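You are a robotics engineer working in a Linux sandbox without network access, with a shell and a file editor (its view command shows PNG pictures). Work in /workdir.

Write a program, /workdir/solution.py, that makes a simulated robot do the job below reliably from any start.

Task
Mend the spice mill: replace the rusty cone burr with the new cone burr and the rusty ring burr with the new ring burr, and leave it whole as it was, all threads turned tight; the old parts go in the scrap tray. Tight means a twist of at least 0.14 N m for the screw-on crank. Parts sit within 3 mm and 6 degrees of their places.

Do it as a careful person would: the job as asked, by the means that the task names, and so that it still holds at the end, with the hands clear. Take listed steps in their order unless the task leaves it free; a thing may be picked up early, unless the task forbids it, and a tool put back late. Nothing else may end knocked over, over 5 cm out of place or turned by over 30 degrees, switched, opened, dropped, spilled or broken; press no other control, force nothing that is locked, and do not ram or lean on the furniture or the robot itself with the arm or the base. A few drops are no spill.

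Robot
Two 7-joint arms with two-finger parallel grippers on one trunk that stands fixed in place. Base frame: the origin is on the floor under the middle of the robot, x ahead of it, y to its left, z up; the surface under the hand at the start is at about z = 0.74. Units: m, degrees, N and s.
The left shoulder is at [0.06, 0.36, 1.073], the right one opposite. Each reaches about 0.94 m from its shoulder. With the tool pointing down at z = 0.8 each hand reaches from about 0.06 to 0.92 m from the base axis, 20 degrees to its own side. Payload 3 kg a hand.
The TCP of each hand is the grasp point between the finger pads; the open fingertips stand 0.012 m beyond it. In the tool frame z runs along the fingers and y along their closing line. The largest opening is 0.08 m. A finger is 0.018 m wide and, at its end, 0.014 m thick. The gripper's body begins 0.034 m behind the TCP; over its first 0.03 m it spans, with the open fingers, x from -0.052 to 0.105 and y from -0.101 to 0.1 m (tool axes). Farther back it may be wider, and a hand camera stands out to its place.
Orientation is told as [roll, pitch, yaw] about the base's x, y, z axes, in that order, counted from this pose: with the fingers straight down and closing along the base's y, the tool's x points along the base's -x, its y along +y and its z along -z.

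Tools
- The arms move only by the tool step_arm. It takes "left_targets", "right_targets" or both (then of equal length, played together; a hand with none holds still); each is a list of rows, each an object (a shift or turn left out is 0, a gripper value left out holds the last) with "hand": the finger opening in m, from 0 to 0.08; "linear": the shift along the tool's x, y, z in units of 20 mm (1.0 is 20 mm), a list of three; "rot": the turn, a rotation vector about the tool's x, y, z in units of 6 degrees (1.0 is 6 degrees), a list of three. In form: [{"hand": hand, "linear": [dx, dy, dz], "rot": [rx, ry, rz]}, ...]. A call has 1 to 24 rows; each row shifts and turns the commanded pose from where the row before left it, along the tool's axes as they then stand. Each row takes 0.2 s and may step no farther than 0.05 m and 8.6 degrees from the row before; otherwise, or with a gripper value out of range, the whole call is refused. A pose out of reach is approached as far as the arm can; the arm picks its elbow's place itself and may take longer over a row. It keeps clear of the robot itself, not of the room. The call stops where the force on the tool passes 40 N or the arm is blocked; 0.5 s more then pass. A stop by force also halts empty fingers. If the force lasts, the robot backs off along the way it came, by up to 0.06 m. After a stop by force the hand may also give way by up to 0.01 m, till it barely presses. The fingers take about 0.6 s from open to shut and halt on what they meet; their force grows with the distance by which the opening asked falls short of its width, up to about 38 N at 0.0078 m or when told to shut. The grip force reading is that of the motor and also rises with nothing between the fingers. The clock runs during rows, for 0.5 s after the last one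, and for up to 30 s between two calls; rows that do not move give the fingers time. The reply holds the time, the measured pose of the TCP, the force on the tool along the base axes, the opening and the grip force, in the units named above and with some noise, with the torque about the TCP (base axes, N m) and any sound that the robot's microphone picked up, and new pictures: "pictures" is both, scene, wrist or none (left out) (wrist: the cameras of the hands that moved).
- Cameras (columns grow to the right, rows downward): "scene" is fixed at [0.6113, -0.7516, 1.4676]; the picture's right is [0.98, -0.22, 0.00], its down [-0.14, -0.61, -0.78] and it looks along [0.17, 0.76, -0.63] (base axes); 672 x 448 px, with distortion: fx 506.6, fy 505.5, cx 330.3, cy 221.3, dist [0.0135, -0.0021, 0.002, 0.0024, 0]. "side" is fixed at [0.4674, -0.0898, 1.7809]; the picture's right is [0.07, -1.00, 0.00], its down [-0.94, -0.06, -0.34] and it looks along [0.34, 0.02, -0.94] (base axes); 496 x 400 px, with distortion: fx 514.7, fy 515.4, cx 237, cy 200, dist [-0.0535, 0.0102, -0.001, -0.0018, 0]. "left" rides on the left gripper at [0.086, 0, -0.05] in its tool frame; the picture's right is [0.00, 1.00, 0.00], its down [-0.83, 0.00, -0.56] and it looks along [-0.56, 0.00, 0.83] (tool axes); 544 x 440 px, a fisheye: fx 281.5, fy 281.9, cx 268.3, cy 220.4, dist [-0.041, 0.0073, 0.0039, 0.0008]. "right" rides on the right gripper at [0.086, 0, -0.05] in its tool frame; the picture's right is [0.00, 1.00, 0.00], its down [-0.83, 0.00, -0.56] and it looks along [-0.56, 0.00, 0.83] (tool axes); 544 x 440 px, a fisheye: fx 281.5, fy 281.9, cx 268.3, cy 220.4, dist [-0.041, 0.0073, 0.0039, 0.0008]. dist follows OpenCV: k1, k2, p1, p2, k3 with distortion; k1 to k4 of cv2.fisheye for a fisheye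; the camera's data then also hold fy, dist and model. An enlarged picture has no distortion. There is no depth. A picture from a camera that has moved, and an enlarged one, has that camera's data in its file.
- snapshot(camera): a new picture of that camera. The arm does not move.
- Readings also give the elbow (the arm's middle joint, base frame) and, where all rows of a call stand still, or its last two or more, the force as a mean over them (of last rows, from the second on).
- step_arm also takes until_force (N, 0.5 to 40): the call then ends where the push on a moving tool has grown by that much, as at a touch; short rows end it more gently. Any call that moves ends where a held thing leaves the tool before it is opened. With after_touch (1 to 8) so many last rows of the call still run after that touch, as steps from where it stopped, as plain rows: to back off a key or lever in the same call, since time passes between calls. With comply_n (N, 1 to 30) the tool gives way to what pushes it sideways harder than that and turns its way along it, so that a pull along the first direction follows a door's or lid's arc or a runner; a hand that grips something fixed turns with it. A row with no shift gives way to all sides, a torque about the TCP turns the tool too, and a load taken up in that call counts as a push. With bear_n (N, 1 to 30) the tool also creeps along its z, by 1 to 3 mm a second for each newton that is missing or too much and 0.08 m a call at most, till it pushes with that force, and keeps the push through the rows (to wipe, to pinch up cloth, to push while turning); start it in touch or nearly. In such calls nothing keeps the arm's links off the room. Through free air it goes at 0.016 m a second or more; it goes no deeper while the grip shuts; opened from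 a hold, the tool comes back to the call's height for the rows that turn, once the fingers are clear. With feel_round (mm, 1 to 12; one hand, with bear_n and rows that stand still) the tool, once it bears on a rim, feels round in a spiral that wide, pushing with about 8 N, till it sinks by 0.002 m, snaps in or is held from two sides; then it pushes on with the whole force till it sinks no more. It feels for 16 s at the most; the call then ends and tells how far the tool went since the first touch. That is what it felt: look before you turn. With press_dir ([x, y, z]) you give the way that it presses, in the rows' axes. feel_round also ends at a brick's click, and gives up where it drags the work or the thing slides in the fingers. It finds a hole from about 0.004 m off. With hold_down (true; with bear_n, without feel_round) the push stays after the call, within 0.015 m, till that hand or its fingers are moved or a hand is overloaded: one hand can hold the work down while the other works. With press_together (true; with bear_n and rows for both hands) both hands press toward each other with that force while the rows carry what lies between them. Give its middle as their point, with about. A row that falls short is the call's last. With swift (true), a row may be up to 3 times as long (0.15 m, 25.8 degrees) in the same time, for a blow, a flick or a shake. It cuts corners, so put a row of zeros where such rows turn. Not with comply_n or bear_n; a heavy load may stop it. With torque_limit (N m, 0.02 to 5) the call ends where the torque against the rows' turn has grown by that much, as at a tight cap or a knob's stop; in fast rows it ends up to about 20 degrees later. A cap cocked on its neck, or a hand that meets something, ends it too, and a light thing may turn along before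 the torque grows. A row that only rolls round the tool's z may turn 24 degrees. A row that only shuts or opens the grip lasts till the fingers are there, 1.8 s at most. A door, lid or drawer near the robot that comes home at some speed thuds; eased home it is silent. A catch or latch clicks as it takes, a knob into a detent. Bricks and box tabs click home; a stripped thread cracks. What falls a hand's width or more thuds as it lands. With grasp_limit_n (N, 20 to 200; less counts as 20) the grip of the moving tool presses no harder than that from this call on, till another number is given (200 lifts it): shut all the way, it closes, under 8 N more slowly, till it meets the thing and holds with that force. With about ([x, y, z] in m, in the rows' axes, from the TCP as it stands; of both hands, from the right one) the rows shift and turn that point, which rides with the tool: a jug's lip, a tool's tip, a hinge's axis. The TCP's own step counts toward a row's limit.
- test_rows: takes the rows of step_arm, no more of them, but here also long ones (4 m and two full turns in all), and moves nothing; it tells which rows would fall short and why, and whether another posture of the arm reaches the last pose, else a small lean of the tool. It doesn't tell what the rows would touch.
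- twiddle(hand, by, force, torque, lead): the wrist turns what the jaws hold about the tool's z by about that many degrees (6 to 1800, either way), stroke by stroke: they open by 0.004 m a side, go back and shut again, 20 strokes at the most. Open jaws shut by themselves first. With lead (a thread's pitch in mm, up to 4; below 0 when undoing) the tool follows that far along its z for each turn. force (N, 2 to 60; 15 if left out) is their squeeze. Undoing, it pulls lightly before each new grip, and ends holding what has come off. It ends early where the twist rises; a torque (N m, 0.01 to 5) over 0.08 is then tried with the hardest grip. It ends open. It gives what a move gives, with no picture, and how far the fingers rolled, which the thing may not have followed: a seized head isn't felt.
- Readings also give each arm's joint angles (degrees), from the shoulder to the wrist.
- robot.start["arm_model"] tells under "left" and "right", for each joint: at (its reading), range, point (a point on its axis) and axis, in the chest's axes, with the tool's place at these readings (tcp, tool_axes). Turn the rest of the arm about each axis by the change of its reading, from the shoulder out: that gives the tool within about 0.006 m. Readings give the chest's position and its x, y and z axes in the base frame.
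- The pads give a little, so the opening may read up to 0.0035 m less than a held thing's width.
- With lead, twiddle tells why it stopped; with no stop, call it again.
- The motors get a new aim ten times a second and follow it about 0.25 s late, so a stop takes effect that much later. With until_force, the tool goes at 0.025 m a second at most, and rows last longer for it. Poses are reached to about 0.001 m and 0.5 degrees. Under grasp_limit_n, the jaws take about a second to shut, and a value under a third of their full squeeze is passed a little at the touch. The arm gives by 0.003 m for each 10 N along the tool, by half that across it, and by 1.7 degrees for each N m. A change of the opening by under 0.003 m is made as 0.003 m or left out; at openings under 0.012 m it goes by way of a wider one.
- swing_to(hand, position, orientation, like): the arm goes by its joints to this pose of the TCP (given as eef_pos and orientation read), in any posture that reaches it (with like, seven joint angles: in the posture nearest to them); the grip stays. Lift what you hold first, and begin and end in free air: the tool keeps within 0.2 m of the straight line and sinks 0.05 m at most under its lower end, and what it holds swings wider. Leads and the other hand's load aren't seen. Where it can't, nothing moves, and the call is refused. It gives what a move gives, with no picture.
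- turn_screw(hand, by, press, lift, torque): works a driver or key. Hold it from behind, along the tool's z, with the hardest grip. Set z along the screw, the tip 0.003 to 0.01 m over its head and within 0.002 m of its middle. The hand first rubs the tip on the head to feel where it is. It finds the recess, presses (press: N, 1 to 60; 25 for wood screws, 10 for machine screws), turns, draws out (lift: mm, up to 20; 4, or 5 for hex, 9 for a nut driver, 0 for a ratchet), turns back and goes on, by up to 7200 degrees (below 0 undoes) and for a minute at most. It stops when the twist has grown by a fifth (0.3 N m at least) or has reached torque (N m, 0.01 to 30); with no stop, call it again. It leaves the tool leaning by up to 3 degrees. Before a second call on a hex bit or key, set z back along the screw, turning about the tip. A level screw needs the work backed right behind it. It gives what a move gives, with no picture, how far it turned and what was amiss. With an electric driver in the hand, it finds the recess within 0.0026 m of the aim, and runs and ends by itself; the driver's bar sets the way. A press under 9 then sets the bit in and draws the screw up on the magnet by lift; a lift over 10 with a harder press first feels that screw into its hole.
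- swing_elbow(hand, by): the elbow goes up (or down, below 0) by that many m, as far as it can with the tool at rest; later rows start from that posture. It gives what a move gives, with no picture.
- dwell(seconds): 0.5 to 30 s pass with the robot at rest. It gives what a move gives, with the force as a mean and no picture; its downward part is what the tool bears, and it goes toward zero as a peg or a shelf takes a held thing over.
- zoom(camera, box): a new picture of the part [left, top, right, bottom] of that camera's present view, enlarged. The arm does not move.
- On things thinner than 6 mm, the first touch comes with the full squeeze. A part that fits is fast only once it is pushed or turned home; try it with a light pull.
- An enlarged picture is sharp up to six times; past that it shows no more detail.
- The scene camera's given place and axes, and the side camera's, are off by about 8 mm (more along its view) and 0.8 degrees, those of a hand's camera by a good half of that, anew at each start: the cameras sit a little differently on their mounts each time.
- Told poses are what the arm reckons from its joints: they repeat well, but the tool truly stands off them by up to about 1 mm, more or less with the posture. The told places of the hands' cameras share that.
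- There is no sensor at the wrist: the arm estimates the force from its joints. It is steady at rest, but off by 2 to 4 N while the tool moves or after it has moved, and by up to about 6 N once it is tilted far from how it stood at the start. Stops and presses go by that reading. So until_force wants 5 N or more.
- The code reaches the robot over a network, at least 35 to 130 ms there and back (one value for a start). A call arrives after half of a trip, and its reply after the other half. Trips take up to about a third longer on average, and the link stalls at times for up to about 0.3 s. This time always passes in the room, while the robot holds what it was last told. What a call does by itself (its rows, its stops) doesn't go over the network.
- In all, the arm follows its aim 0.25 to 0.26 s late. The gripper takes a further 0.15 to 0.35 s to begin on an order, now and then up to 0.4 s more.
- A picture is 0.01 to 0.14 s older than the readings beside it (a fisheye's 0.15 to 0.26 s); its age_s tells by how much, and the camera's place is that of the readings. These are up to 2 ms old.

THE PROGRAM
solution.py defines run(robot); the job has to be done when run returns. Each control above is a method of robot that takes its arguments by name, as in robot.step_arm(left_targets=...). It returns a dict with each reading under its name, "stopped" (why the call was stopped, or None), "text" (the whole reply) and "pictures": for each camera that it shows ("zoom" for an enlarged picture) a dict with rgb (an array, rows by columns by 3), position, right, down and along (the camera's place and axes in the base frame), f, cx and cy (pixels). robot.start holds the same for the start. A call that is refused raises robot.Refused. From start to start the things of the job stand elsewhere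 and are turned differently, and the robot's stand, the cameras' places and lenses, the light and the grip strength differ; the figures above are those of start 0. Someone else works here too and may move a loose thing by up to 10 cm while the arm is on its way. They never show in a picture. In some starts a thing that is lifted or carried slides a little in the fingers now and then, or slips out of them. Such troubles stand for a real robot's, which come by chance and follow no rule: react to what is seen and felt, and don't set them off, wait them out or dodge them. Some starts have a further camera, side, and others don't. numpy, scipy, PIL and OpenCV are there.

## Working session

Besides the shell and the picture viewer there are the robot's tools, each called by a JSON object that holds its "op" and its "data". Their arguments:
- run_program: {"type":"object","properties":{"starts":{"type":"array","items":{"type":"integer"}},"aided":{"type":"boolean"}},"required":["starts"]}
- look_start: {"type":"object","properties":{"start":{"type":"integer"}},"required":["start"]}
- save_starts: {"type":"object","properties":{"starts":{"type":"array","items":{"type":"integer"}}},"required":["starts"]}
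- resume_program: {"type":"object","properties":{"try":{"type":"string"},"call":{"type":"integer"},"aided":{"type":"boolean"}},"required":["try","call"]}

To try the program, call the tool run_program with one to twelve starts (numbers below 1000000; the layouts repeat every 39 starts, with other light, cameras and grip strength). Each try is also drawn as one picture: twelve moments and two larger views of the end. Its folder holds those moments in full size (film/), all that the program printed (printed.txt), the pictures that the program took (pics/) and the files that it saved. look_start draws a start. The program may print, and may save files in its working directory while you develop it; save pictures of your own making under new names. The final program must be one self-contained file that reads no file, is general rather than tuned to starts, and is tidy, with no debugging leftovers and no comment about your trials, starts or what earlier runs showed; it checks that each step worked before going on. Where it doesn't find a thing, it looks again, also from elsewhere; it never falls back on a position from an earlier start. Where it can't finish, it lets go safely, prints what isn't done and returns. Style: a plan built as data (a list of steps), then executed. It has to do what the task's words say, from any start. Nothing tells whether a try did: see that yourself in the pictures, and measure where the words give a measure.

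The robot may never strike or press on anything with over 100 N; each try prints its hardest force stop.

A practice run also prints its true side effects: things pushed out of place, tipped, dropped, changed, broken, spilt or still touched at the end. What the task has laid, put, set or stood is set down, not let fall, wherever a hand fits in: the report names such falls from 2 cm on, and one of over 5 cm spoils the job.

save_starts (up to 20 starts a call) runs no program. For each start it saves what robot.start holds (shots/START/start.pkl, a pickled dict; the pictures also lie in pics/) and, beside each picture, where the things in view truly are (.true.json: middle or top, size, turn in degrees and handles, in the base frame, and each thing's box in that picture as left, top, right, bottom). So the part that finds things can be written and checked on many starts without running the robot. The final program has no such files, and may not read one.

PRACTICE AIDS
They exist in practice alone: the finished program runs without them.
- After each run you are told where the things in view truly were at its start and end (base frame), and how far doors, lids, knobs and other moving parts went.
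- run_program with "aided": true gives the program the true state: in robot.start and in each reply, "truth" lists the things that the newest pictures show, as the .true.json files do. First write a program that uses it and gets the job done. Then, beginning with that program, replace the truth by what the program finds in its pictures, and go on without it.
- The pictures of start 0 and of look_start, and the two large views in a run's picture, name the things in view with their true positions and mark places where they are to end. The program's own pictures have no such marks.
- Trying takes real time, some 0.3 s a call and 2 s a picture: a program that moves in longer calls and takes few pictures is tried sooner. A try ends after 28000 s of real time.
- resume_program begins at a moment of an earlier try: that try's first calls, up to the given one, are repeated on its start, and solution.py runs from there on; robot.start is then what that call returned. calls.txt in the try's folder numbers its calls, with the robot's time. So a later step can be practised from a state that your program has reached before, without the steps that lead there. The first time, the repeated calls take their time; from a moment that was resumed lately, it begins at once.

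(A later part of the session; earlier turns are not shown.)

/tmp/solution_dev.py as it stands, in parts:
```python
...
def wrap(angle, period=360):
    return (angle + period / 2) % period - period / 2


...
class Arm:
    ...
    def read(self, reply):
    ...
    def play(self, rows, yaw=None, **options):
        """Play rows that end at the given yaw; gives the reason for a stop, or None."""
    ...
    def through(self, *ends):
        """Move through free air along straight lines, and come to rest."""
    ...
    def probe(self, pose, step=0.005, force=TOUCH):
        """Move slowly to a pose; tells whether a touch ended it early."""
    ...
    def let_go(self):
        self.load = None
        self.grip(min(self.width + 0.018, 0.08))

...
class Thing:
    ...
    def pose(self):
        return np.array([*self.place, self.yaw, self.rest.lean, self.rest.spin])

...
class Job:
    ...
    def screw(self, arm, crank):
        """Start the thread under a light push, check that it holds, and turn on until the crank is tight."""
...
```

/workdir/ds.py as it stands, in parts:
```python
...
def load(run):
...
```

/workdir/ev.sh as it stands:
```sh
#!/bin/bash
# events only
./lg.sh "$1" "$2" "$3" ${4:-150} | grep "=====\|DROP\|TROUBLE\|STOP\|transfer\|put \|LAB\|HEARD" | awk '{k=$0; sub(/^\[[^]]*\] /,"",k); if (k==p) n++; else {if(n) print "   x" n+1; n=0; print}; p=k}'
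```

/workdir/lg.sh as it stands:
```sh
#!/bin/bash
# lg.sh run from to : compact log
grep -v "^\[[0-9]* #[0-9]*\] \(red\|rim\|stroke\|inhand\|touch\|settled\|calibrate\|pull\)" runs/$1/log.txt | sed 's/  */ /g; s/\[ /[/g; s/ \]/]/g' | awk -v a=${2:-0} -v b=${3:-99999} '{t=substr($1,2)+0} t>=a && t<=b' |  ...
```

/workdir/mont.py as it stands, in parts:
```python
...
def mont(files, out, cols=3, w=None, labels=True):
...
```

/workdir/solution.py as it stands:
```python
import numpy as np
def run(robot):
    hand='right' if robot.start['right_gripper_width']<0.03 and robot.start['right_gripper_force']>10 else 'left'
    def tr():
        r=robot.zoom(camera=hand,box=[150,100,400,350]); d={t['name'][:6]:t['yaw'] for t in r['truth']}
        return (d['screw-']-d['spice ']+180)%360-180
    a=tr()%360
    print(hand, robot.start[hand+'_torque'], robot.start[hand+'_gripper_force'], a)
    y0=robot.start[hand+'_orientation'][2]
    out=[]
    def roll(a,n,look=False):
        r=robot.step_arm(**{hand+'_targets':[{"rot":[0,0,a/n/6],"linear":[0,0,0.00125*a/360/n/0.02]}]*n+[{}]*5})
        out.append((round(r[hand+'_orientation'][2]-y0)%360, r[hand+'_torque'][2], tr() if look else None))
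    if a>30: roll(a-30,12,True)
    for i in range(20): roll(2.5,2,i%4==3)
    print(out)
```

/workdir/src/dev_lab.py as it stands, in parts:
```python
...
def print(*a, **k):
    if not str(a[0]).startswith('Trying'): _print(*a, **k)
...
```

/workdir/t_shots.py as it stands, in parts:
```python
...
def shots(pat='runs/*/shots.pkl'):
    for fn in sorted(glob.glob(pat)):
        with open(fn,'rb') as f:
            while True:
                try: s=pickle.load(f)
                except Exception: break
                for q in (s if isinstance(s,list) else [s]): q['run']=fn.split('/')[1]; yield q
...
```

```bash
cd /workdir; for s in 39 41 43 46 49 52 55 57; do echo == $s; awk '/put crank mill/{f=1} f' runs/030_start$s/log.txt | grep -v "sight mill" | head -7 | sed 's/  */ /g' | cut -c1-170; done; grep -n " 59[0-9]\.\| 60[0-9]\." runs/030_start46/calls.txt;  grep -n " 73[5-9]\.\| 74[0-4]\." runs/030_start43/calls.txt
```

```text
== 39
[660 #401] put crank mill [ 0.795 -0.102 0.921 77.038 0. ]
[664 #404] inhand crank 0.61 [-1.302 -0.423 1.19 ] 0.55 w 0.03 err [0.996 0.625 1.39 ] tilt 1
[668 #406] inhand crank 0.59 [-1.969 -0.412 1.186] 1.08 w 0.03 err [0.708 0.283 2.286] tilt 0
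[673 #410] touch True 2.39
[690 #411] feel 2.09 [-0.47 -1.118]
[693 #412] stroke 0.42 [ 0.794 -0.104 0.922 -72.8 0. ] None
[707 #419] stroke 1.17 [ 0.794 -0.102 0.92 -73.1 0.1 ] None
== 41
[533 #325] put crank mill [ 0.559 -0.112 0.921 85.323 0. ]
[537 #328] inhand crank 0.6 [-0.725 -0. 0.941] -0.78 w 0.03 err [ 0.678 -1.116 1.041] tilt 1
[542 #331] inhand crank 0.63 [-1.297 -0. 1.516] 0.23 w 0.03 err [ 0.931 -1.291 1.116] tilt 1
[549 #336] touch True 1.82
[551 #337] stroke 0.42 [ 0.56 -0.114 0.921 -64.3 -0.1 ] None
[565 #344] stroke 0.93 [ 0.56 -0.113 0.921 21.4 -0.3 ] stopped in row 9 (right hand): the torque grew by the amount
[580 #351] stroke 1.47 [ 0.56 -0.113 0.92 3.2 -0.1 ] stopped in row 10 (right hand): the torque grew by the amoun
== 43
[715 #445] put crank mill [ 0.653 0.032 0.921 87.435 0. ]
[721 #448] inhand crank 0.58 [-0.735 0.031 1.413] 0.0 w 0.03 err [ 0.044 -1.753 1.513] tilt 0
[726 #451] inhand crank 0.56 [-0.888 -0.159 1.261] 0.41 w 0.03 err [ 0.261 -1.636 1.561] tilt 0
[733 #456] touch True 4.36
[738 #457] STOP step_arm stopped in row 3 (right hand): it sank and bears again, or is held from two sides; the com
[738 #457] feel 1.66 [-0.587 -0.009]
[741 #458] stroke 0.42 [ 0.653 0.033 0.921 -63. 0.1 ] None
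== 46
[576 #361] put crank mill [ 0.733 -0.065 0.921 212.141 0. ]
[580 #364] inhand crank 0.56 [-0.699 0.053 1.004] 0.18 w 0.03 err [-0.062 0.397 1.104] tilt 1
[586 #368] inhand crank 0.59 [-1.298 -0.199 0.901] 0.35 w 0.03 err [0.257 1.253 0.801] tilt 0
[591 #372] touch True 3.3
[596 #373] STOP step_arm stopped in row 3 (right hand): it sank and bears again, or is held from two sides; the com
[596 #373] feel 1.4 [1.709 0.154]
[600 #374] stroke 0.75 [ 0.734 -0.066 0.921 -57.7 -0.2 ] None
== 49
[594 #364] put crank mill [ 0.793 -0.112 0.921 144.135 0. ]
[598 #367] inhand crank 0.68 [-0.666 0.291 0.353] -0.18 w 0.03 err [ 0.682 -1.258 0.253] tilt 1
[602 #369] inhand crank 0.66 [-0.761 0.034 0.356] 0.21 w 0.03 err [ 0.643 -1.196 -0.244] tilt 0
[606 #372] touch True 0.95
[609 #373] stroke 0.59 [ 0.793 -0.11 0.922 -66.4 0.3 ] None
[623 #380] stroke 1.33 [ 0.793 -0.11 0.921 -66.3 0.2 ] None
[626 #382] pull True 0.0
== 52
[578 #351] put crank mill [ 0.568 -0.053 0.921 118.501 0. ]
[583 #354] inhand crank 0.66 [-0.719 -0.094 0.72 ] -0.23 w 0.03 err [ 1.241 -1.11 1.22 ] tilt 0
[587 #356] inhand crank 0.61 [-0.915 -0.457 0.88 ] 0.14 w 0.03 err [ 0.848 -0.53 0.58 ] tilt 0
[591 #359] touch True 1.18
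[594 #360] stroke 0.5 [ 0.568 -0.053 0.921 -61.5 -0.2 ] None
[607 #367] stroke 1.17 [ 0.567 -0.053 0.92 -31.7 0.3 ] None
[620 #374] stroke 1.83 [ 0.567 -0.052 0.919 -31.7 0. ] None
== 55
[764 #461] put crank mill [ 0.513 -0.01 0.921 125.343 0. ]
[770 #464] inhand crank 0.68 [-3.048 -0.361 0. ] 4.45 w 0.03 err [ 0.781 -0.807 3.501] tilt 4
[776 #468] inhand crank 0.68 [-2.619 -0.173 0.139] 3.6 w 0.03 err [ 1.252 -0.153 2.639] tilt 4
[781 #472] touch True 2.46
[787 #473] STOP step_arm stopped in row 3 (right hand): it sank and bears again, or is held from two sides; the com
[787 #473] feel 1.66 [ 0.478 -1.538]
[790 #474] stroke 0.5 [ 0.514 -0.012 0.923 -54.4 0. ] None
== 57
[558 #351] put crank mill [ 0.467 0.032 0.921 108.737 0. ]
[563 #354] inhand crank 0.59 [-0.509 0.492 0.202] -3.0 w 0.03 err [-0.941 1.063 3.302] tilt 3
[567 #356] inhand crank 0.6 [-0.219 0.585 0.617] -3.52 w 0.03 err [-0.929 1.311 2.817] tilt 3
[571 #359] touch True 1.42
[573 #360] stroke 0.42 [ 0.468 0.031 0.922 -41.5 -0.1 ] None
[583 #366] stroke 0.52 [ 0.467 0.031 0.921 191.4 0.1 ] stopped in row 3 (right hand): the torque grew by the amount
[595 #373] stroke 0.89 [ 0.467 0.032 0.92 115.1 0.2 ] stopped in row 7 (right hand): the torque grew by the amount
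402:402 590.3 s step_arm
403:403 591.2 s step_arm
404:404 596.0 s step_arm
405:405 599.8 s step_arm
406:406 602.2 s step_arm
407:407 605.1 s step_arm
408:408 606.3 s step_arm
409:409 607.4 s step_arm
410:410 608.6 s step_arm
496:496 738.5 s step_arm
497:497 740.9 s step_arm
498:498 743.0 s step_arm
```

```bash
cd /workdir; cat > x_catch.py <<'EOF'
import numpy as np
MODE='@@'
def run(robot):
    hand='right'
    def step(rows,**k): return robot.step_arm(**{hand+'_targets':rows},**k)
    def tr():
        r=robot.zoom(camera=hand,box=[150,100,400,350]); d={t['name'][:6]:t for t in r['truth']}
        return (d['screw-']['yaw']-d['spice ']['yaw']+180)%360-180, d['screw-']['foot_top_z'], d['screw-']['tilt']
    def roll(a,n,lead=0.00125,**k):
        return step([{"rot":[0,0,a/n/6],"linear":[0,0,lead*a/360/n/0.02]}]*n,**k)
    def show(n,r): print(n,r[hand+'_eef_pos'],r[hand+'_orientation'][2],r[hand+'_contact_force'],tr())
    show('start',robot.start)
    done=0
    if MODE=='slow':
        show('bear',step([{}]*5,bear_n=4))
        show('slow',roll(30,10,0,bear_n=4)); done=30
    if MODE=='off':
        step([{"linear":[0,0,-0.3]},{},{}]); roll(60,4,0); done=60
        show('down',step([{"linear":[0,0,0.15]}]*4,until_force=7))
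        show('bear',step([{}]*5,bear_n=4))
    show('first',roll(270-done,12,0,bear_n=4))
    for k in range(9):
        step([{'hand':0.044},{},{}]); roll(-270,12,0); step([{}]*2); step([{'hand':0},{},{}])
        r=roll(270,12 if k<5 else 23,torque_limit=0.35)
        if k>=5 and r['stopped']:
            roll(20,10); break
    show('end',step([{'hand':0.044},{},{}]))
EOF
sed 's/@@/slow/' x_catch.py > solution.py
```

```text
(no output)
```

{"op": "resume_program", "data": {"try": "030_start46", "call": 404, "aided": true}}

```text
start 46: the program ran to its end; ended at 711 s after 54 calls; force stops 0; side effects: none; picture: runs/035_start46/film.png
truly, at the start (base frame, m): spice mill middle [0.732, -0.063, 0.824], turned -133.0 degrees; new cone burr middle [0.56, -0.385, 0.761], turned -102.0 degrees; new ring burr middle [0.634, -0.268, 0.752], turned 50.0 degrees; hopper middle [0.734, -0.065, 0.865], turned -133.0 degrees; screw-on crank middle [0.756, -0.086, 0.915], turned -133.0 degrees; rusty cone burr middle [0.734, -0.065, 0.849], turned -133.0 degrees; rusty ring burr middle [0.734, -0.065, 0.84], turned -133.0 degrees; scrap top [0.675, 0.17, 0.744], turned -90.0 degrees
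truly, at the end (base frame, m): spice mill middle [0.732, -0.063, 0.824], turned -133.0 degrees; new cone burr middle [0.733, -0.066, 0.849], turned -164.0 degrees; new ring burr middle [0.733, -0.065, 0.84], turned 49.0 degrees; hopper middle [0.733, -0.065, 0.865], turned -133.0 degrees; screw-on crank middle [0.731, -0.096, 0.919], turned 175.0 degrees; rusty cone burr middle [0.636, 0.151, 0.765], turned -36.0 degrees; rusty ring burr middle [0.674, 0.187, 0.756], turned -133.0 degrees; scrap top [0.675, 0.17, 0.744], turned -90.0 degrees; scrap tray middle [0.675, 0.17, 0.752], turned -90.0 degrees; leaflet middle [1.036, -0.118, 0.873], turned -91.0 degrees
start [0.7334, -0.0652, 0.925] -147.8 [-1.0, 0.8, -1.8] (0.0, [0.904, 0.942], 0)
bear [0.7334, -0.0652, 0.9249] -147.8 [-4.7, -1.2, 2.7] (0.0, [0.904, 0.942], 0)
slow [0.733, -0.0649, 0.9248] -177.6 [-5.0, 0.4, 1.7] (-30.0, [0.904, 0.942], 0)
first [0.7344, -0.0657, 0.9241] -57.7 [-0.5, -1.2, 2.4] (90.0, [0.903, 0.941], 0)
end [0.7336, -0.0651, 0.9156] -57.8 [-0.1, 1.6, -2.5] (-52.0, [0.9, 0.938], 0)
```

{"op": "save_starts", "data": {"starts": [46,43]}}

```text
shots/46: start.pkl, pics/000_scene.true.json, pics/000_right.true.json, pics/000_left.true.json, pics/000_side.true.json
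shots/43: start.pkl, pics/000_scene.true.json, pics/000_right.true.json, pics/000_left.true.json, pics/000_side.true.json
```

```bash
cd /workdir; cat > src/x_catch.py <<'EOF'

MODE = '@@'
def run(robot):
    import pickle
    class R:
        start = pickle.load(open('/workdir/shots/46/start.pkl', 'rb'))
        Refused = robot.Refused
        def __getattr__(s, n): return getattr(robot, n)
    job = Job(R()); arm = job.arms[0]; arm.pose[3] = 212; arm.read(robot.start)
    crank = job.things['crank']; crank.place = np.array([0.7337, -0.0654, HUB + PITCH * TURNS]); crank.seat = crank.place[2]; crank.wound = 0
    def tr():
        r = robot.zoom(camera='right', box=[150, 100, 400, 350]); d = {t['name'][:6]: t for t in r['truth']}
        return wrap(d['screw-']['yaw'] - d['spice ']['yaw']), d['screw-']['foot_top_z'], d['screw-']['tilt']
    print(tr())
    if MODE == 'slow':
        arm.play([{}] * 5, bear_n=4); arm.roll(-30, per_row=3, bear_n=4); crank.wound = 30 / 360
    if MODE == 'off':
        p = arm.pose.copy(); arm.through(p + [0, 0, 0.006, 0, 0]); arm.through(p + [0, 0, 0.006, -60, 0])
        arm.probe(p + [0, 0, -0.004, -60, 0], 0.003); arm.play([{}] * 5, bear_n=4); print(arm.pose, tr())
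    job.screw(arm, crank)
    arm.let_go(); print(crank.wound, tr())
EOF
./mk x_catch.py; sed -i 's/@@/slow/' solution.py
```

```text
1268 ../solution.py
```

{"op": "resume_program", "data": {"try": "030_start46", "call": 404, "aided": true}}

```text
start 46: the program ran to its end; ended at 715 s after 64 calls; force stops 0; side effects: none; picture: runs/037_start46/film.png
truly, at the start (base frame, m): spice mill middle [0.732, -0.063, 0.824], turned -133.0 degrees; new cone burr middle [0.56, -0.385, 0.761], turned -102.0 degrees; new ring burr middle [0.634, -0.268, 0.752], turned 50.0 degrees; hopper middle [0.734, -0.065, 0.865], turned -133.0 degrees; screw-on crank middle [0.756, -0.086, 0.915], turned -133.0 degrees; rusty cone burr middle [0.734, -0.065, 0.849], turned -133.0 degrees; rusty ring burr middle [0.734, -0.065, 0.84], turned -133.0 degrees; scrap top [0.675, 0.17, 0.744], turned -90.0 degrees
truly, at the end (base frame, m): spice mill middle [0.732, -0.063, 0.824], turned -133.0 degrees; new cone burr middle [0.733, -0.066, 0.849], turned -164.0 degrees; new ring burr middle [0.733, -0.065, 0.84], turned 49.0 degrees; hopper middle [0.733, -0.066, 0.865], turned -133.0 degrees; screw-on crank middle [0.75, -0.091, 0.915], turned -149.0 degrees; rusty cone burr middle [0.636, 0.151, 0.765], turned -36.0 degrees; rusty ring burr middle [0.674, 0.187, 0.756], turned -133.0 degrees; scrap top [0.675, 0.17, 0.744], turned -90.0 degrees; scrap tray middle [0.675, 0.17, 0.752], turned -90.0 degrees; leaflet middle [1.036, -0.118, 0.873], turned -91.0 degrees
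(0.0, [0.904, 0.942], 0)
6.029722222222222 (-16.0, [0.896, 0.934], 0)
```

```bash
cd /workdir; ./mk x_catch.py; sed -i 's/@@/off/' solution.py
```

```text
1268 ../solution.py
```

{"op": "resume_program", "data": {"try": "030_start46", "call": 404, "aided": true}}

```text
start 46: the program ran to its end; ended at 730 s after 75 calls; force stops 0; side effects: none; picture: runs/038_start46/film.png
truly, at the start (base frame, m): spice mill middle [0.732, -0.063, 0.824], turned -133.0 degrees; new cone burr middle [0.56, -0.385, 0.761], turned -102.0 degrees; new ring burr middle [0.634, -0.268, 0.752], turned 50.0 degrees; hopper middle [0.734, -0.065, 0.865], turned -133.0 degrees; screw-on crank middle [0.756, -0.086, 0.915], turned -133.0 degrees; rusty cone burr middle [0.734, -0.065, 0.849], turned -133.0 degrees; rusty ring burr middle [0.734, -0.065, 0.84], turned -133.0 degrees; scrap top [0.675, 0.17, 0.744], turned -90.0 degrees
truly, at the end (base frame, m): spice mill middle [0.732, -0.063, 0.824], turned -133.0 degrees; new cone burr middle [0.734, -0.066, 0.849], turned -164.0 degrees; new ring burr middle [0.733, -0.065, 0.84], turned 49.0 degrees; hopper middle [0.733, -0.066, 0.865], turned -133.0 degrees; screw-on crank middle [0.726, -0.095, 0.915], turned 165.0 degrees; rusty cone burr middle [0.636, 0.151, 0.765], turned -36.0 degrees; rusty ring burr middle [0.674, 0.187, 0.756], turned -133.0 degrees; scrap top [0.675, 0.17, 0.744], turned -90.0 degrees; scrap tray middle [0.675, 0.17, 0.752], turned -90.0 degrees; leaflet middle [1.036, -0.118, 0.873], turned -91.0 degrees
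(0.0, [0.904, 0.942], 0)
[  0.733  -0.064   0.922 152.1     0.   ] (-60.0, [0.904, 0.942], 0)
6.064166666666667 (-62.0, [0.896, 0.934], 0)
```

```bash
cd /workdir; cat src/dev_lab.py; ./mk dev_lab.py
```

```text
import pickle
LAB = ['new cone', 'new ring', 'crank', 'hopper'] * 2
PLAN[7:-1] = [("lab", name) for name in LAB]
def lab(self, name):
    D.want = name; log('=====', name)
    try: self.move(name, 'table'); log('LAB ok', name); print('ok', end=' ')
    except Hopeless as t:
        log('LAB failed', name, t); print('FAILED', name, t); th = self.things[name]; th.seen = True; th.where = 'gone'; D.gone.add(name)
def lab2(self, name):
    if name not in D.gone: lab(self, name)
Job.lab = lab2; D.want = None; D.gone = set(); D.shots = []
_print = print
def print(*a, **k):
    if not str(a[0]).startswith('Trying'): _print(*a, **k)
_through = Arm.through
def through(self, *ends):
    if not hasattr(D, 'rng'): D.rng = np.random.default_rng(int(abs(self.first_view.rgb.astype(int).sum())) % 100000 + SEED)
    far = np.linalg.norm((ends[-1] - self.pose)[:3]) > 0.08
    if self.load and far and D.want == self.load.name and self.pose[2] > TRAVEL - 0.01 and self.load.rest.lean == 0:
        _through(self, *ends)
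        p = self.pose.copy(); p[2] = TABLE + D.rng.uniform(0.09, 0.22)
        if self.load.tilt: p[4] = D.rng.uniform(-28, 10) if D.rng.random() < 0.7 else 45
        else: p[4] = D.rng.uniform(35, 60)
        _through(self, p)
        self.play([{'hand': self.width + 0.008}, {}, {}]); self.grip(0); D.want = None
        log('DROP', self.load.name, self.pose)
        raise Trouble('dropped')
    return _through(self, *ends)
Arm.through = through
_fit = Eyes.fit
def fit(self, view, thing, rest, place, reach):
    pose, share = _fit(self, view, thing, rest, place, reach)
    t = D.fresh.get(NAMES[thing.name])
    if len(thing.rests) > 1 and thing.place is not None and getattr(D, 'lastview', None) is not view and (reach > 0.02 or thing.fallen()):
        D.lastview = view
        with open('shots.pkl', 'ab') as f:
            pickle.dump(dict(name=thing.name, png=cv2.imencode('.jpg', view.rgb, [1, 97])[1], mount=view.arm.mount, place=place - rest.rise * UP, reach=reach, truth=t, calls=D.calls,
                pic=dict(position=view.told_place, right=view.told_axes[:, 0], down=view.told_axes[:, 1], along=view.told_axes[:, 2], f=view.focal[0], cx=view.centre[0], cy=view.centre[1])), f)
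    return pose, share
Eyes.fit = fit
SEED = 0
1288 ../solution.py
```

{"op": "run_program", "data": {"starts": [13,16,18,4], "aided": true}}

```text
start 13: the program ran to its end; ended at 1512 s after 957 calls; force stops 0; side effects: cm hopper was dropped, not set down; cm ring was dropped, not set down; cm crank was dropped, not set down; picture: runs/039_start13/film.png
truly, at the start (base frame, m): spice mill middle [0.565, -0.054, 0.824], turned -77.0 degrees; new cone burr middle [0.754, -0.163, 0.761], turned 54.0 degrees; new ring burr middle [0.719, -0.008, 0.752], turned 93.0 degrees; hopper middle [0.568, -0.053, 0.865], turned -77.0 degrees; screw-on crank middle [0.598, -0.046, 0.915], turned -77.0 degrees; rusty cone burr middle [0.568, -0.053, 0.849], turned -77.0 degrees; rusty ring burr middle [0.568, -0.053, 0.84], turned -77.0 degrees; scrap top [0.675, 0.27, 0.744], turned -90.0 degrees; scrap tray middle [0.675, 0.27, 0.752], turned -90.0 degrees
truly, at the end (base frame, m): spice mill middle [0.565, -0.054, 0.824], turned -77.0 degrees; new cone burr middle [0.486, 0.104, 0.761], turned 33.0 degrees; new ring burr middle [0.485, 0.42, 0.752], turned 75.0 degrees; hopper middle [0.697, -0.28, 0.771], turned 0.0 degrees; screw-on crank middle [0.528, -0.391, 0.759], turned -15.0 degrees; rusty cone burr middle [0.568, -0.053, 0.849], turned -77.0 degrees; rusty ring burr middle [0.568, -0.053, 0.84], turned -77.0 degrees; scrap top [0.675, 0.27, 0.744], turned -90.0 degrees; scrap tray middle [0.675, 0.27, 0.752], turned -90.0 degrees
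ok ok ok ok ok ok ok ok The mill is mended.

start 16: the program ran to its end; ended at 3161 s after 1249 calls; force stops 1, the hardest at 44 N; side effects: cm hopper on the floor; cm cone was dropped, not set down; cm crank was dropped, not set down; cm ring was dropped, not set down; cm hopper was dropped, not set down; picture: runs/039_start16/film.png
truly, at the start (base frame, m): spice mill middle [0.511, -0.013, 0.824], turned -40.0 degrees; new cone burr middle [0.65, -0.063, 0.761], turned -1.0 degrees; new ring burr middle [0.59, -0.229, 0.752], turned -141.0 degrees; hopper middle [0.513, -0.011, 0.865], turned -40.0 degrees; screw-on crank middle [0.533, 0.013, 0.915], turned -40.0 degrees; rusty cone burr middle [0.513, -0.011, 0.849], turned -40.0 degrees; rusty ring burr middle [0.513, -0.011, 0.84], turned -40.0 degrees; scrap top [0.625, 0.22, 0.744], turned -90.0 degrees; scrap tray middle [0.625, 0.22, 0.752], turned -90.0 degrees
truly, at the end (base frame, m): spice mill middle [0.511, -0.013, 0.824], turned -40.0 degrees; new cone burr middle [0.52, 0.419, 0.761], turned 17.0 degrees; new ring burr middle [0.484, -0.279, 0.752], turned -14.0 degrees; hopper middle [-0.107, -0.276, 0.031], turned -136.0 degrees; screw-on crank middle [0.801, -0.163, 0.754], turned 29.0 degrees; rusty cone burr middle [0.513, -0.011, 0.849], turned -40.0 degrees; rusty ring burr middle [0.513, -0.011, 0.84], turned -40.0 degrees; scrap top [0.625, 0.22, 0.744], turned -90.0 degrees; scrap tray middle [0.625, 0.22, 0.752], turned -90.0 degrees
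ok ok ok FAILED hopper the hopper is not to be found
ok ok FAILED crank the crank is not to be found
The mill is mended.

start 18: the program ran to its end; ended at 2301 s after 1363 calls; force stops 0; side effects: cm cone was dropped, not set down; cm hopper was dropped, not set down; cm crank was dropped, not set down; picture: runs/039_start18/film.png
truly, at the start (base frame, m): spice mill middle [0.464, 0.031, 0.824], turned -87.0 degrees; new cone burr middle [0.591, -0.096, 0.761], turned 33.0 degrees; new ring burr middle [0.579, -0.226, 0.752], turned -25.0 degrees; hopper middle [0.467, 0.031, 0.865], turned -87.0 degrees; screw-on crank middle [0.498, 0.033, 0.915], turned -87.0 degrees; rusty cone burr middle [0.467, 0.031, 0.849], turned -87.0 degrees; rusty ring burr middle [0.467, 0.031, 0.84], turned -87.0 degrees; scrap top [0.575, 0.27, 0.744], turned -90.0 degrees; scrap tray middle [0.575, 0.27, 0.752], turned -90.0 degrees
truly, at the end (base frame, m): spice mill middle [0.464, 0.031, 0.824], turned -87.0 degrees; new cone burr middle [0.485, -0.174, 0.761], turned 0.0 degrees; new ring burr middle [0.696, -0.349, 0.752], turned 146.0 degrees; hopper middle [0.485, -0.455, 0.771], turned 0.0 degrees; screw-on crank middle [0.639, 0.09, 0.759], turned 45.0 degrees; rusty cone burr middle [0.467, 0.031, 0.849], turned -87.0 degrees; rusty ring burr middle [0.467, 0.031, 0.84], turned -87.0 degrees; scrap top [0.575, 0.27, 0.744], turned -90.0 degrees; scrap tray middle [0.575, 0.27, 0.752], turned -90.0 degrees
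ok ok ok ok ok ok ok ok The mill is mended.

start 4: the program ran to its end; ended at 2200 s after 1177 calls; force stops 0; side effects: cm crank was dropped, not set down; cm ring was dropped, not set down; cm hopper was dropped, not set down; cm cone was dropped, not set down; picture: runs/039_start4/film.png
truly, at the start (base frame, m): spice mill middle [0.65, 0.034, 0.824], turned -108.0 degrees; new cone burr middle [0.73, -0.144, 0.761], turned 123.0 degrees; new ring burr middle [0.766, -0.256, 0.752], turned 110.0 degrees; hopper middle [0.653, 0.033, 0.865], turned -108.0 degrees; screw-on crank middle [0.682, 0.024, 0.915], turned -108.0 degrees; rusty cone burr middle [0.653, 0.033, 0.849], turned -108.0 degrees; rusty ring burr middle [0.653, 0.033, 0.84], turned -108.0 degrees; scrap top [0.725, 0.27, 0.744], turned -90.0 degrees
truly, at the end (base frame, m): spice mill middle [0.65, 0.034, 0.824], turned -108.0 degrees; new cone burr middle [0.66, -0.211, 0.761], turned -43.0 degrees; new ring burr middle [0.659, -0.386, 0.752], turned -45.0 degrees; hopper middle [0.484, -0.49, 0.771], turned 180.0 degrees; screw-on crank middle [0.634, 0.254, 0.757], turned 116.0 degrees; rusty cone burr middle [0.653, 0.033, 0.849], turned -108.0 degrees; rusty ring burr middle [0.653, 0.033, 0.84], turned -108.0 degrees; scrap top [0.727, 0.271, 0.744], turned -90.0 degrees
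ok ok FAILED crank the crank is not to be found
ok ok ok ok The mill is mended.
```

```bash
cd /workdir; ./ev.sh 039_start16 250 9999 140 | awk '/===== hopper|===== crank/{f=1} /===== new/{f=0} f' | head -70; echo; ./ev.sh 039_start4 250 9999 140 | awk '/===== crank/{f=1} /===== new|===== hop/{f=0} f' | head -30
```

```text
[614 #372] ===== crank
[614 #372] transfer crank right [0.521 -0.455 0.758 1.139 0.] 0 1 table
[633 #384] put crank table [0.66 -0.175 0.758 -0. 0.]
[641 #387] HEARD heard: thud
[643 #388] DROP crank [0.656 -0.175 0.957 0.3 48.]
[643 #388] TROUBLE dropped
[655 #401] transfer crank right [0.712 -0.187 0.759 -120.98 45.] 0 0.02 table
[746 #410] STOP step_arm stopped in row 3 (right hand): the force on the tool passed its limit at 44 N (the reading
[746 #410] TROUBLE the right arm was stopped: stopped in row 3 (right hand): the force on the tool passed its limit at 44 N (the readings ar
[909 #435] transfer crank right [0.713 -0.187 0.759 20.957 -22.] 0 0.02 table
[1008 #445] TROUBLE the hand met something on its way to the crank
[1510 #510] transfer crank right [0.716 -0.192 0.759 42.776 -22.] 0 0.02 table
[1593 #519] TROUBLE the right hand does not reach its place
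[1601 #529] transfer crank right [0.721 -0.199 0.759 113.205 -27.] 1 1 table
[1694 #544] put crank table [0.485 -0.525 0.758 0. 50.]
[1722 #559] transfer crank right [0.457 -0.501 0.754 -2.565 48.] -1 0.9 table
[1757 #571] put crank table [0.625 -0.175 0.758 160. -28.]
[1788 #585] transfer crank right [0.629 -0.177 0.758 148.725 0.] 0 1 table
[1826 #598] put crank table [0.485 -0.525 0.758 0. 0.]
[1849 #613] LAB ok crank
[1849 #613] ===== hopper
[1849 #613] transfer hopper right [0.695 -0.385 0.795 -0.314 0.] 0 1 table
[1872 #628] put hopper table [0.66 -0.175 0.795 -0. 0.]
[1879 #631] HEARD heard: thud
[1881 #632] DROP hopper [0.658 -0.176 0.959 -0.7 47.3]
[1881 #632] TROUBLE dropped
[1894 #642] transfer hopper right [0.776 -0.184 0.797 79.817 -27.] 1 1 table
[1922 #655] put hopper table [0.66 -0.42 0.795 80. 50.]
[1945 #669] transfer hopper right [0.636 -0.533 0.797 50.4 -27.] 1 1 table
[1973 #683] put hopper table [0.695 -0.35 0.795 60. 50.]
[1996 #697] transfer hopper right [0.641 -0.452 0.797 10.2 -27.] 1 1 table
[2020 #709] put hopper table [0.695 -0.245 0.795 -40. 50.]
[2043 #723] transfer hopper right [0.599 -0.172 0.797 79.5 -27.] 1 1 table
[2069 #735] put hopper table [0.695 -0.385 0.795 120. 50.]
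[2094 #749] transfer hopper right [0.744 -0.469 0.797 -0.1 -27.] 1 1 table
[2117 #761] put hopper table [0.695 -0.28 0.795 -40. 50.]
[2140 #775] transfer hopper right [0.608 -0.211 0.797 69.8 -27.] 1 1 table
[2166 #787] put hopper table [0.695 -0.42 0.795 100. 50.]
[2171 #788] STOP step_arm stopped in row 17 (right hand): the held thing left the tool; the commanded pose is now th
[2171 #788] HEARD heard: thud
[2171 #788] TROUBLE the right arm was stopped: stopped in row 17 (right hand): the held thing left the tool; the commanded pose is now the m
[2172 #789] HEARD heard: thud, thud
[2266 #834] LAB failed hopper the hopper is not to be found
[2624 #1042] ===== crank
[2624 #1042] transfer crank right [0.487 -0.525 0.758 -0.269 0.] 0 1 table
[2645 #1056] put crank table [0.66 -0.21 0.758 0. 0.]
[2656 #1060] DROP crank [0.658 -0.21 0.846 0. 50.7]
[2656 #1060] TROUBLE dropped
[3089 #1119] LAB failed crank the crank is not to be found

[510 #311] ===== crank
[510 #311] transfer crank right [0.522 -0.211 0.758 -1.523 0.] 0 1 table
[533 #324] put crank table [0.45 0.14 0.758 0. 0.]
[542 #327] HEARD heard: thud
[544 #328] DROP crank [0.45 0.14 0.948 -0.6 55.6]
[544 #328] TROUBLE dropped
[976 #385] LAB failed crank the crank is not to be found
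```

```bash
cd /workdir; ./lg.sh 039_start16 2650 3100 200 | head -30; ./lg.sh 039_start4 540 980 200 | head -20; cat mont.py; python3 - <<'EOF'
import pickle
for r,lo,hi in (('039_start16',1060,1119),('039_start4',328,385)):
    f=open(f'runs/{r}/shots.pkl','rb'); S=[]
    while True:
        try: S.append(pickle.load(f))
        except EOFError: break
    for i,s in enumerate(S):
        if lo<=s['calls']<=hi and s['truth']:
            import numpy as np
            d=np.linalg.norm(np.array(s['truth']['centre'])[:2]-s['place'][:2])
            if d<0.09: print(r,i,s['calls'],s['place'].round(3),round(d,3),s['truth']['centre'],s['truth']['tilt'],s['truth']['yaw'])
EOF
```

```text
[2656 #1060] DROP crank [0.658 -0.21 0.846 0. 50.7]
[2656 #1060] TROUBLE dropped
[2669 #1070] find crank table [0.71 -0.1 0.74] 0.37 [0.789 -0.134 0.74 283.551 0. 0.] truth [0.801, -0.163, 0.754] 169 29.0
[2669 #1070] find crank table [0.71 -0.1 0.74] 0.46 [0.786 -0.134 0.764 116.885 -167. 0.] truth [0.801, -0.163, 0.754] 169 29.0
[2669 #1072] find crank table [0.826 -0.188 0.74] 0.46 [0.786 -0.134 0.764 116.32 -167. 0.] truth [0.801, -0.163, 0.754] 169 29.0
[2743 #1079] find crank table [0.806 -0.104 0.74] 0.5 [0.787 -0.134 0.764 117.539 -167. 0.] truth [0.801, -0.163, 0.754] 169 29.0
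[2743 #1080] find crank table [0.842 -0.22 0.74] 0.5 [0.786 -0.134 0.764 117.525 -167. 0.] truth [0.801, -0.163, 0.754] 169 29.0
[2879 #1090] find crank table [0.722 -0.112 0.74] 0.38 [0.798 -0.129 0.754 399.158 -90. -90.] truth [0.801, -0.163, 0.754] 169 29.0
[2879 #1090] find crank table [0.722 -0.112 0.74] 0.49 [0.788 -0.132 0.764 113.634 -167. 0.] truth [0.801, -0.163, 0.754] 169 29.0
[2879 #1092] find crank table [0.83 -0.188 0.74] 0.39 [0.798 -0.129 0.754 399.411 -90. -90.] truth [0.801, -0.163, 0.754] 169 29.0
[2879 #1092] find crank table [0.83 -0.188 0.74] 0.48 [0.787 -0.134 0.764 117.36 -167. 0.] truth [0.801, -0.163, 0.754] 169 29.0
[2946 #1097] find crank table [0.71 -0.116 0.74] 0.38 [0.795 -0.129 0.754 400.382 -90. -90.] truth [0.801, -0.163, 0.754] 169 29.0
[2946 #1097] find crank table [0.71 -0.116 0.74] 0.52 [0.786 -0.134 0.764 116.152 -167. 0.] truth [0.801, -0.163, 0.754] 169 29.0
[2946 #1098] find crank table [0.822 -0.188 0.74] 0.41 [0.796 -0.129 0.754 398.356 -90. -90.] truth [0.801, -0.163, 0.754] 169 29.0
[2946 #1098] find crank table [0.822 -0.188 0.74] 0.54 [0.786 -0.134 0.764 115.789 -167. 0.] truth [0.801, -0.163, 0.754] 169 29.0
[3089 #1119] LAB failed crank the crank is not to be found
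[542 #327] HEARD heard: thud
[544 #328] DROP crank [0.45 0.14 0.948 -0.6 55.6]
[544 #328] TROUBLE dropped
[551 #335] find crank table [0.562 0.04 0.74] 0.35 [0.645 -0.039 0.754 -116.371 -90. -90.] truth [0.634, 0.254, 0.757] 134 116.0
[758 #358] find crank table [0.618 0.248 0.74] 0.4 [0.601 0.244 0.764 -142.658 -167. 0.] truth [0.634, 0.254, 0.757] 134 116.0
[819 #364] find crank table [0.618 0.26 0.74] 0.41 [0.599 0.249 0.754 -231.616 -90. -90.] truth [0.634, 0.254, 0.757] 134 116.0
[819 #364] find crank table [0.618 0.26 0.74] 0.36 [0.607 0.235 0.764 -127.159 -167. 0.] truth [0.634, 0.254, 0.757] 134 116.0
[976 #382] find crank table [0.618 -0.052 0.74] 0.35 [0.606 0.03 0.754 -199.902 -90. -90.] truth [0.634, 0.254, 0.757] 134 116.0
[976 #385] LAB failed crank the crank is not to be found
[976 #385] ===== hopper
[976 #385] transfer hopper right [0.66 -0.42 0.795 -0.164 0.] 0 1 table
import sys, cv2, numpy as np
def mont(files, out, cols=3, w=None, labels=True):
    ims=[cv2.imread(f) if isinstance(f,str) else f for f in files]
    W=w or max(i.shape[1] for i in ims)
    ims=[cv2.resize(i,(W,int(i.shape[0]*W/i.shape[1])),interpolation=cv2.INTER_AREA if W<i.shape[1] else cv2.INTER_CUBIC) for i in ims]
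    H=max(i.shape[0] for i in ims)
    rows=(len(ims)+cols-1)//cols
    M=np.zeros((rows*H,cols*W,3),np.uint8)
    for k,i in enumerate(ims):
        if labels and isinstance(files[k],str):
            cv2.putText(i,'/'.join(files[k].split('/')[-3:]).replace('/pics','').replace('.png',''),(3,14),0,0.45,(0,255,255),1)
        M[k//cols*H:k//cols*H+i.shape[0],k%cols*W:(k%cols+1)*W]=i
    cv2.imwrite(out,M)
if __name__=='__main__':
    mont(sys.argv[4:],sys.argv[1],int(sys.argv[2]),int(sys.argv[3]) or None)
039_start16 166 1072 [ 0.826 -0.188  0.74 ] 0.035 [0.801, -0.163, 0.754] 169 29.0
039_start16 171 1079 [ 0.806 -0.104  0.74 ] 0.059 [0.801, -0.163, 0.754] 169 29.0
039_start16 172 1080 [ 0.842 -0.22   0.74 ] 0.07 [0.801, -0.163, 0.754] 169 29.0
039_start16 180 1092 [ 0.83  -0.188  0.74 ] 0.038 [0.801, -0.163, 0.754] 169 29.0
039_start16 184 1098 [ 0.822 -0.188  0.74 ] 0.033 [0.801, -0.163, 0.754] 169 29.0
039_start4 6 336 [0.618 0.256 0.74 ] 0.016 [0.634, 0.254, 0.757] 134 116.0
039_start4 12 344 [0.618 0.256 0.74 ] 0.016 [0.634, 0.254, 0.757] 134 116.0
039_start4 19 358 [0.618 0.248 0.74 ] 0.017 [0.634, 0.254, 0.757] 134 116.0
039_start4 23 364 [0.618 0.26  0.74 ] 0.017 [0.634, 0.254, 0.757] 134 116.0
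```

```bash
cd /workdir; python3 - <<'EOF'
import pickle,cv2,numpy as np
from mont import mont
ims=[]
for r,idx in (('039_start16',(166,171,184)),('039_start4',(6,12,23))):
    f=open(f'runs/{r}/shots.pkl','rb'); S=[]
    while True:
        try: S.append(pickle.load(f))
        except EOFError: break
    for i in idx: ims.append(cv2.imdecode(S[i]['png'],1)[...,::-1].copy())
mont(ims,'m1.png',3,380)
EOF
cat shots/16/pics/000_scene.true.json | python3 -c "
import json,sys
d=json.load(sys.stdin)
for t in (d if isinstance(d,list) else d.get('things',d)): 
    if 'leaf' in t['name']: print(t)"
```

```text
(no output)
```

View /workdir/m1.png

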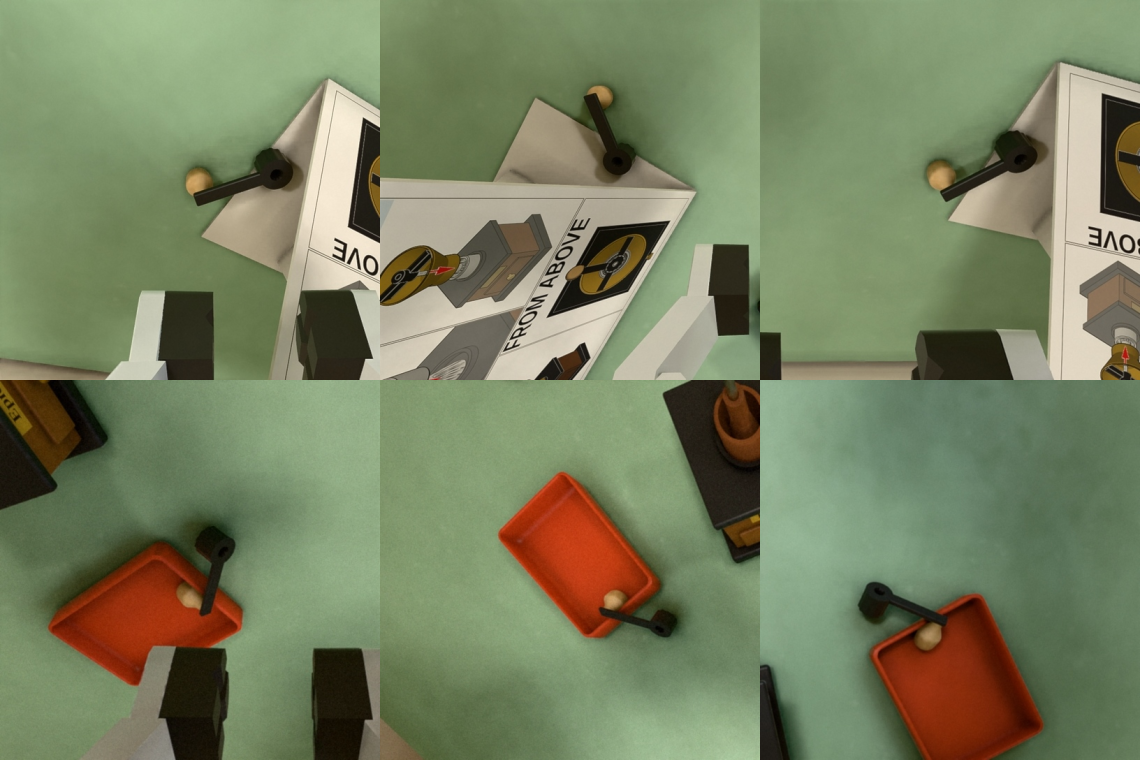

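```bash
cd /workdir; ./mk
```

```text
1247 ../solution.py
```

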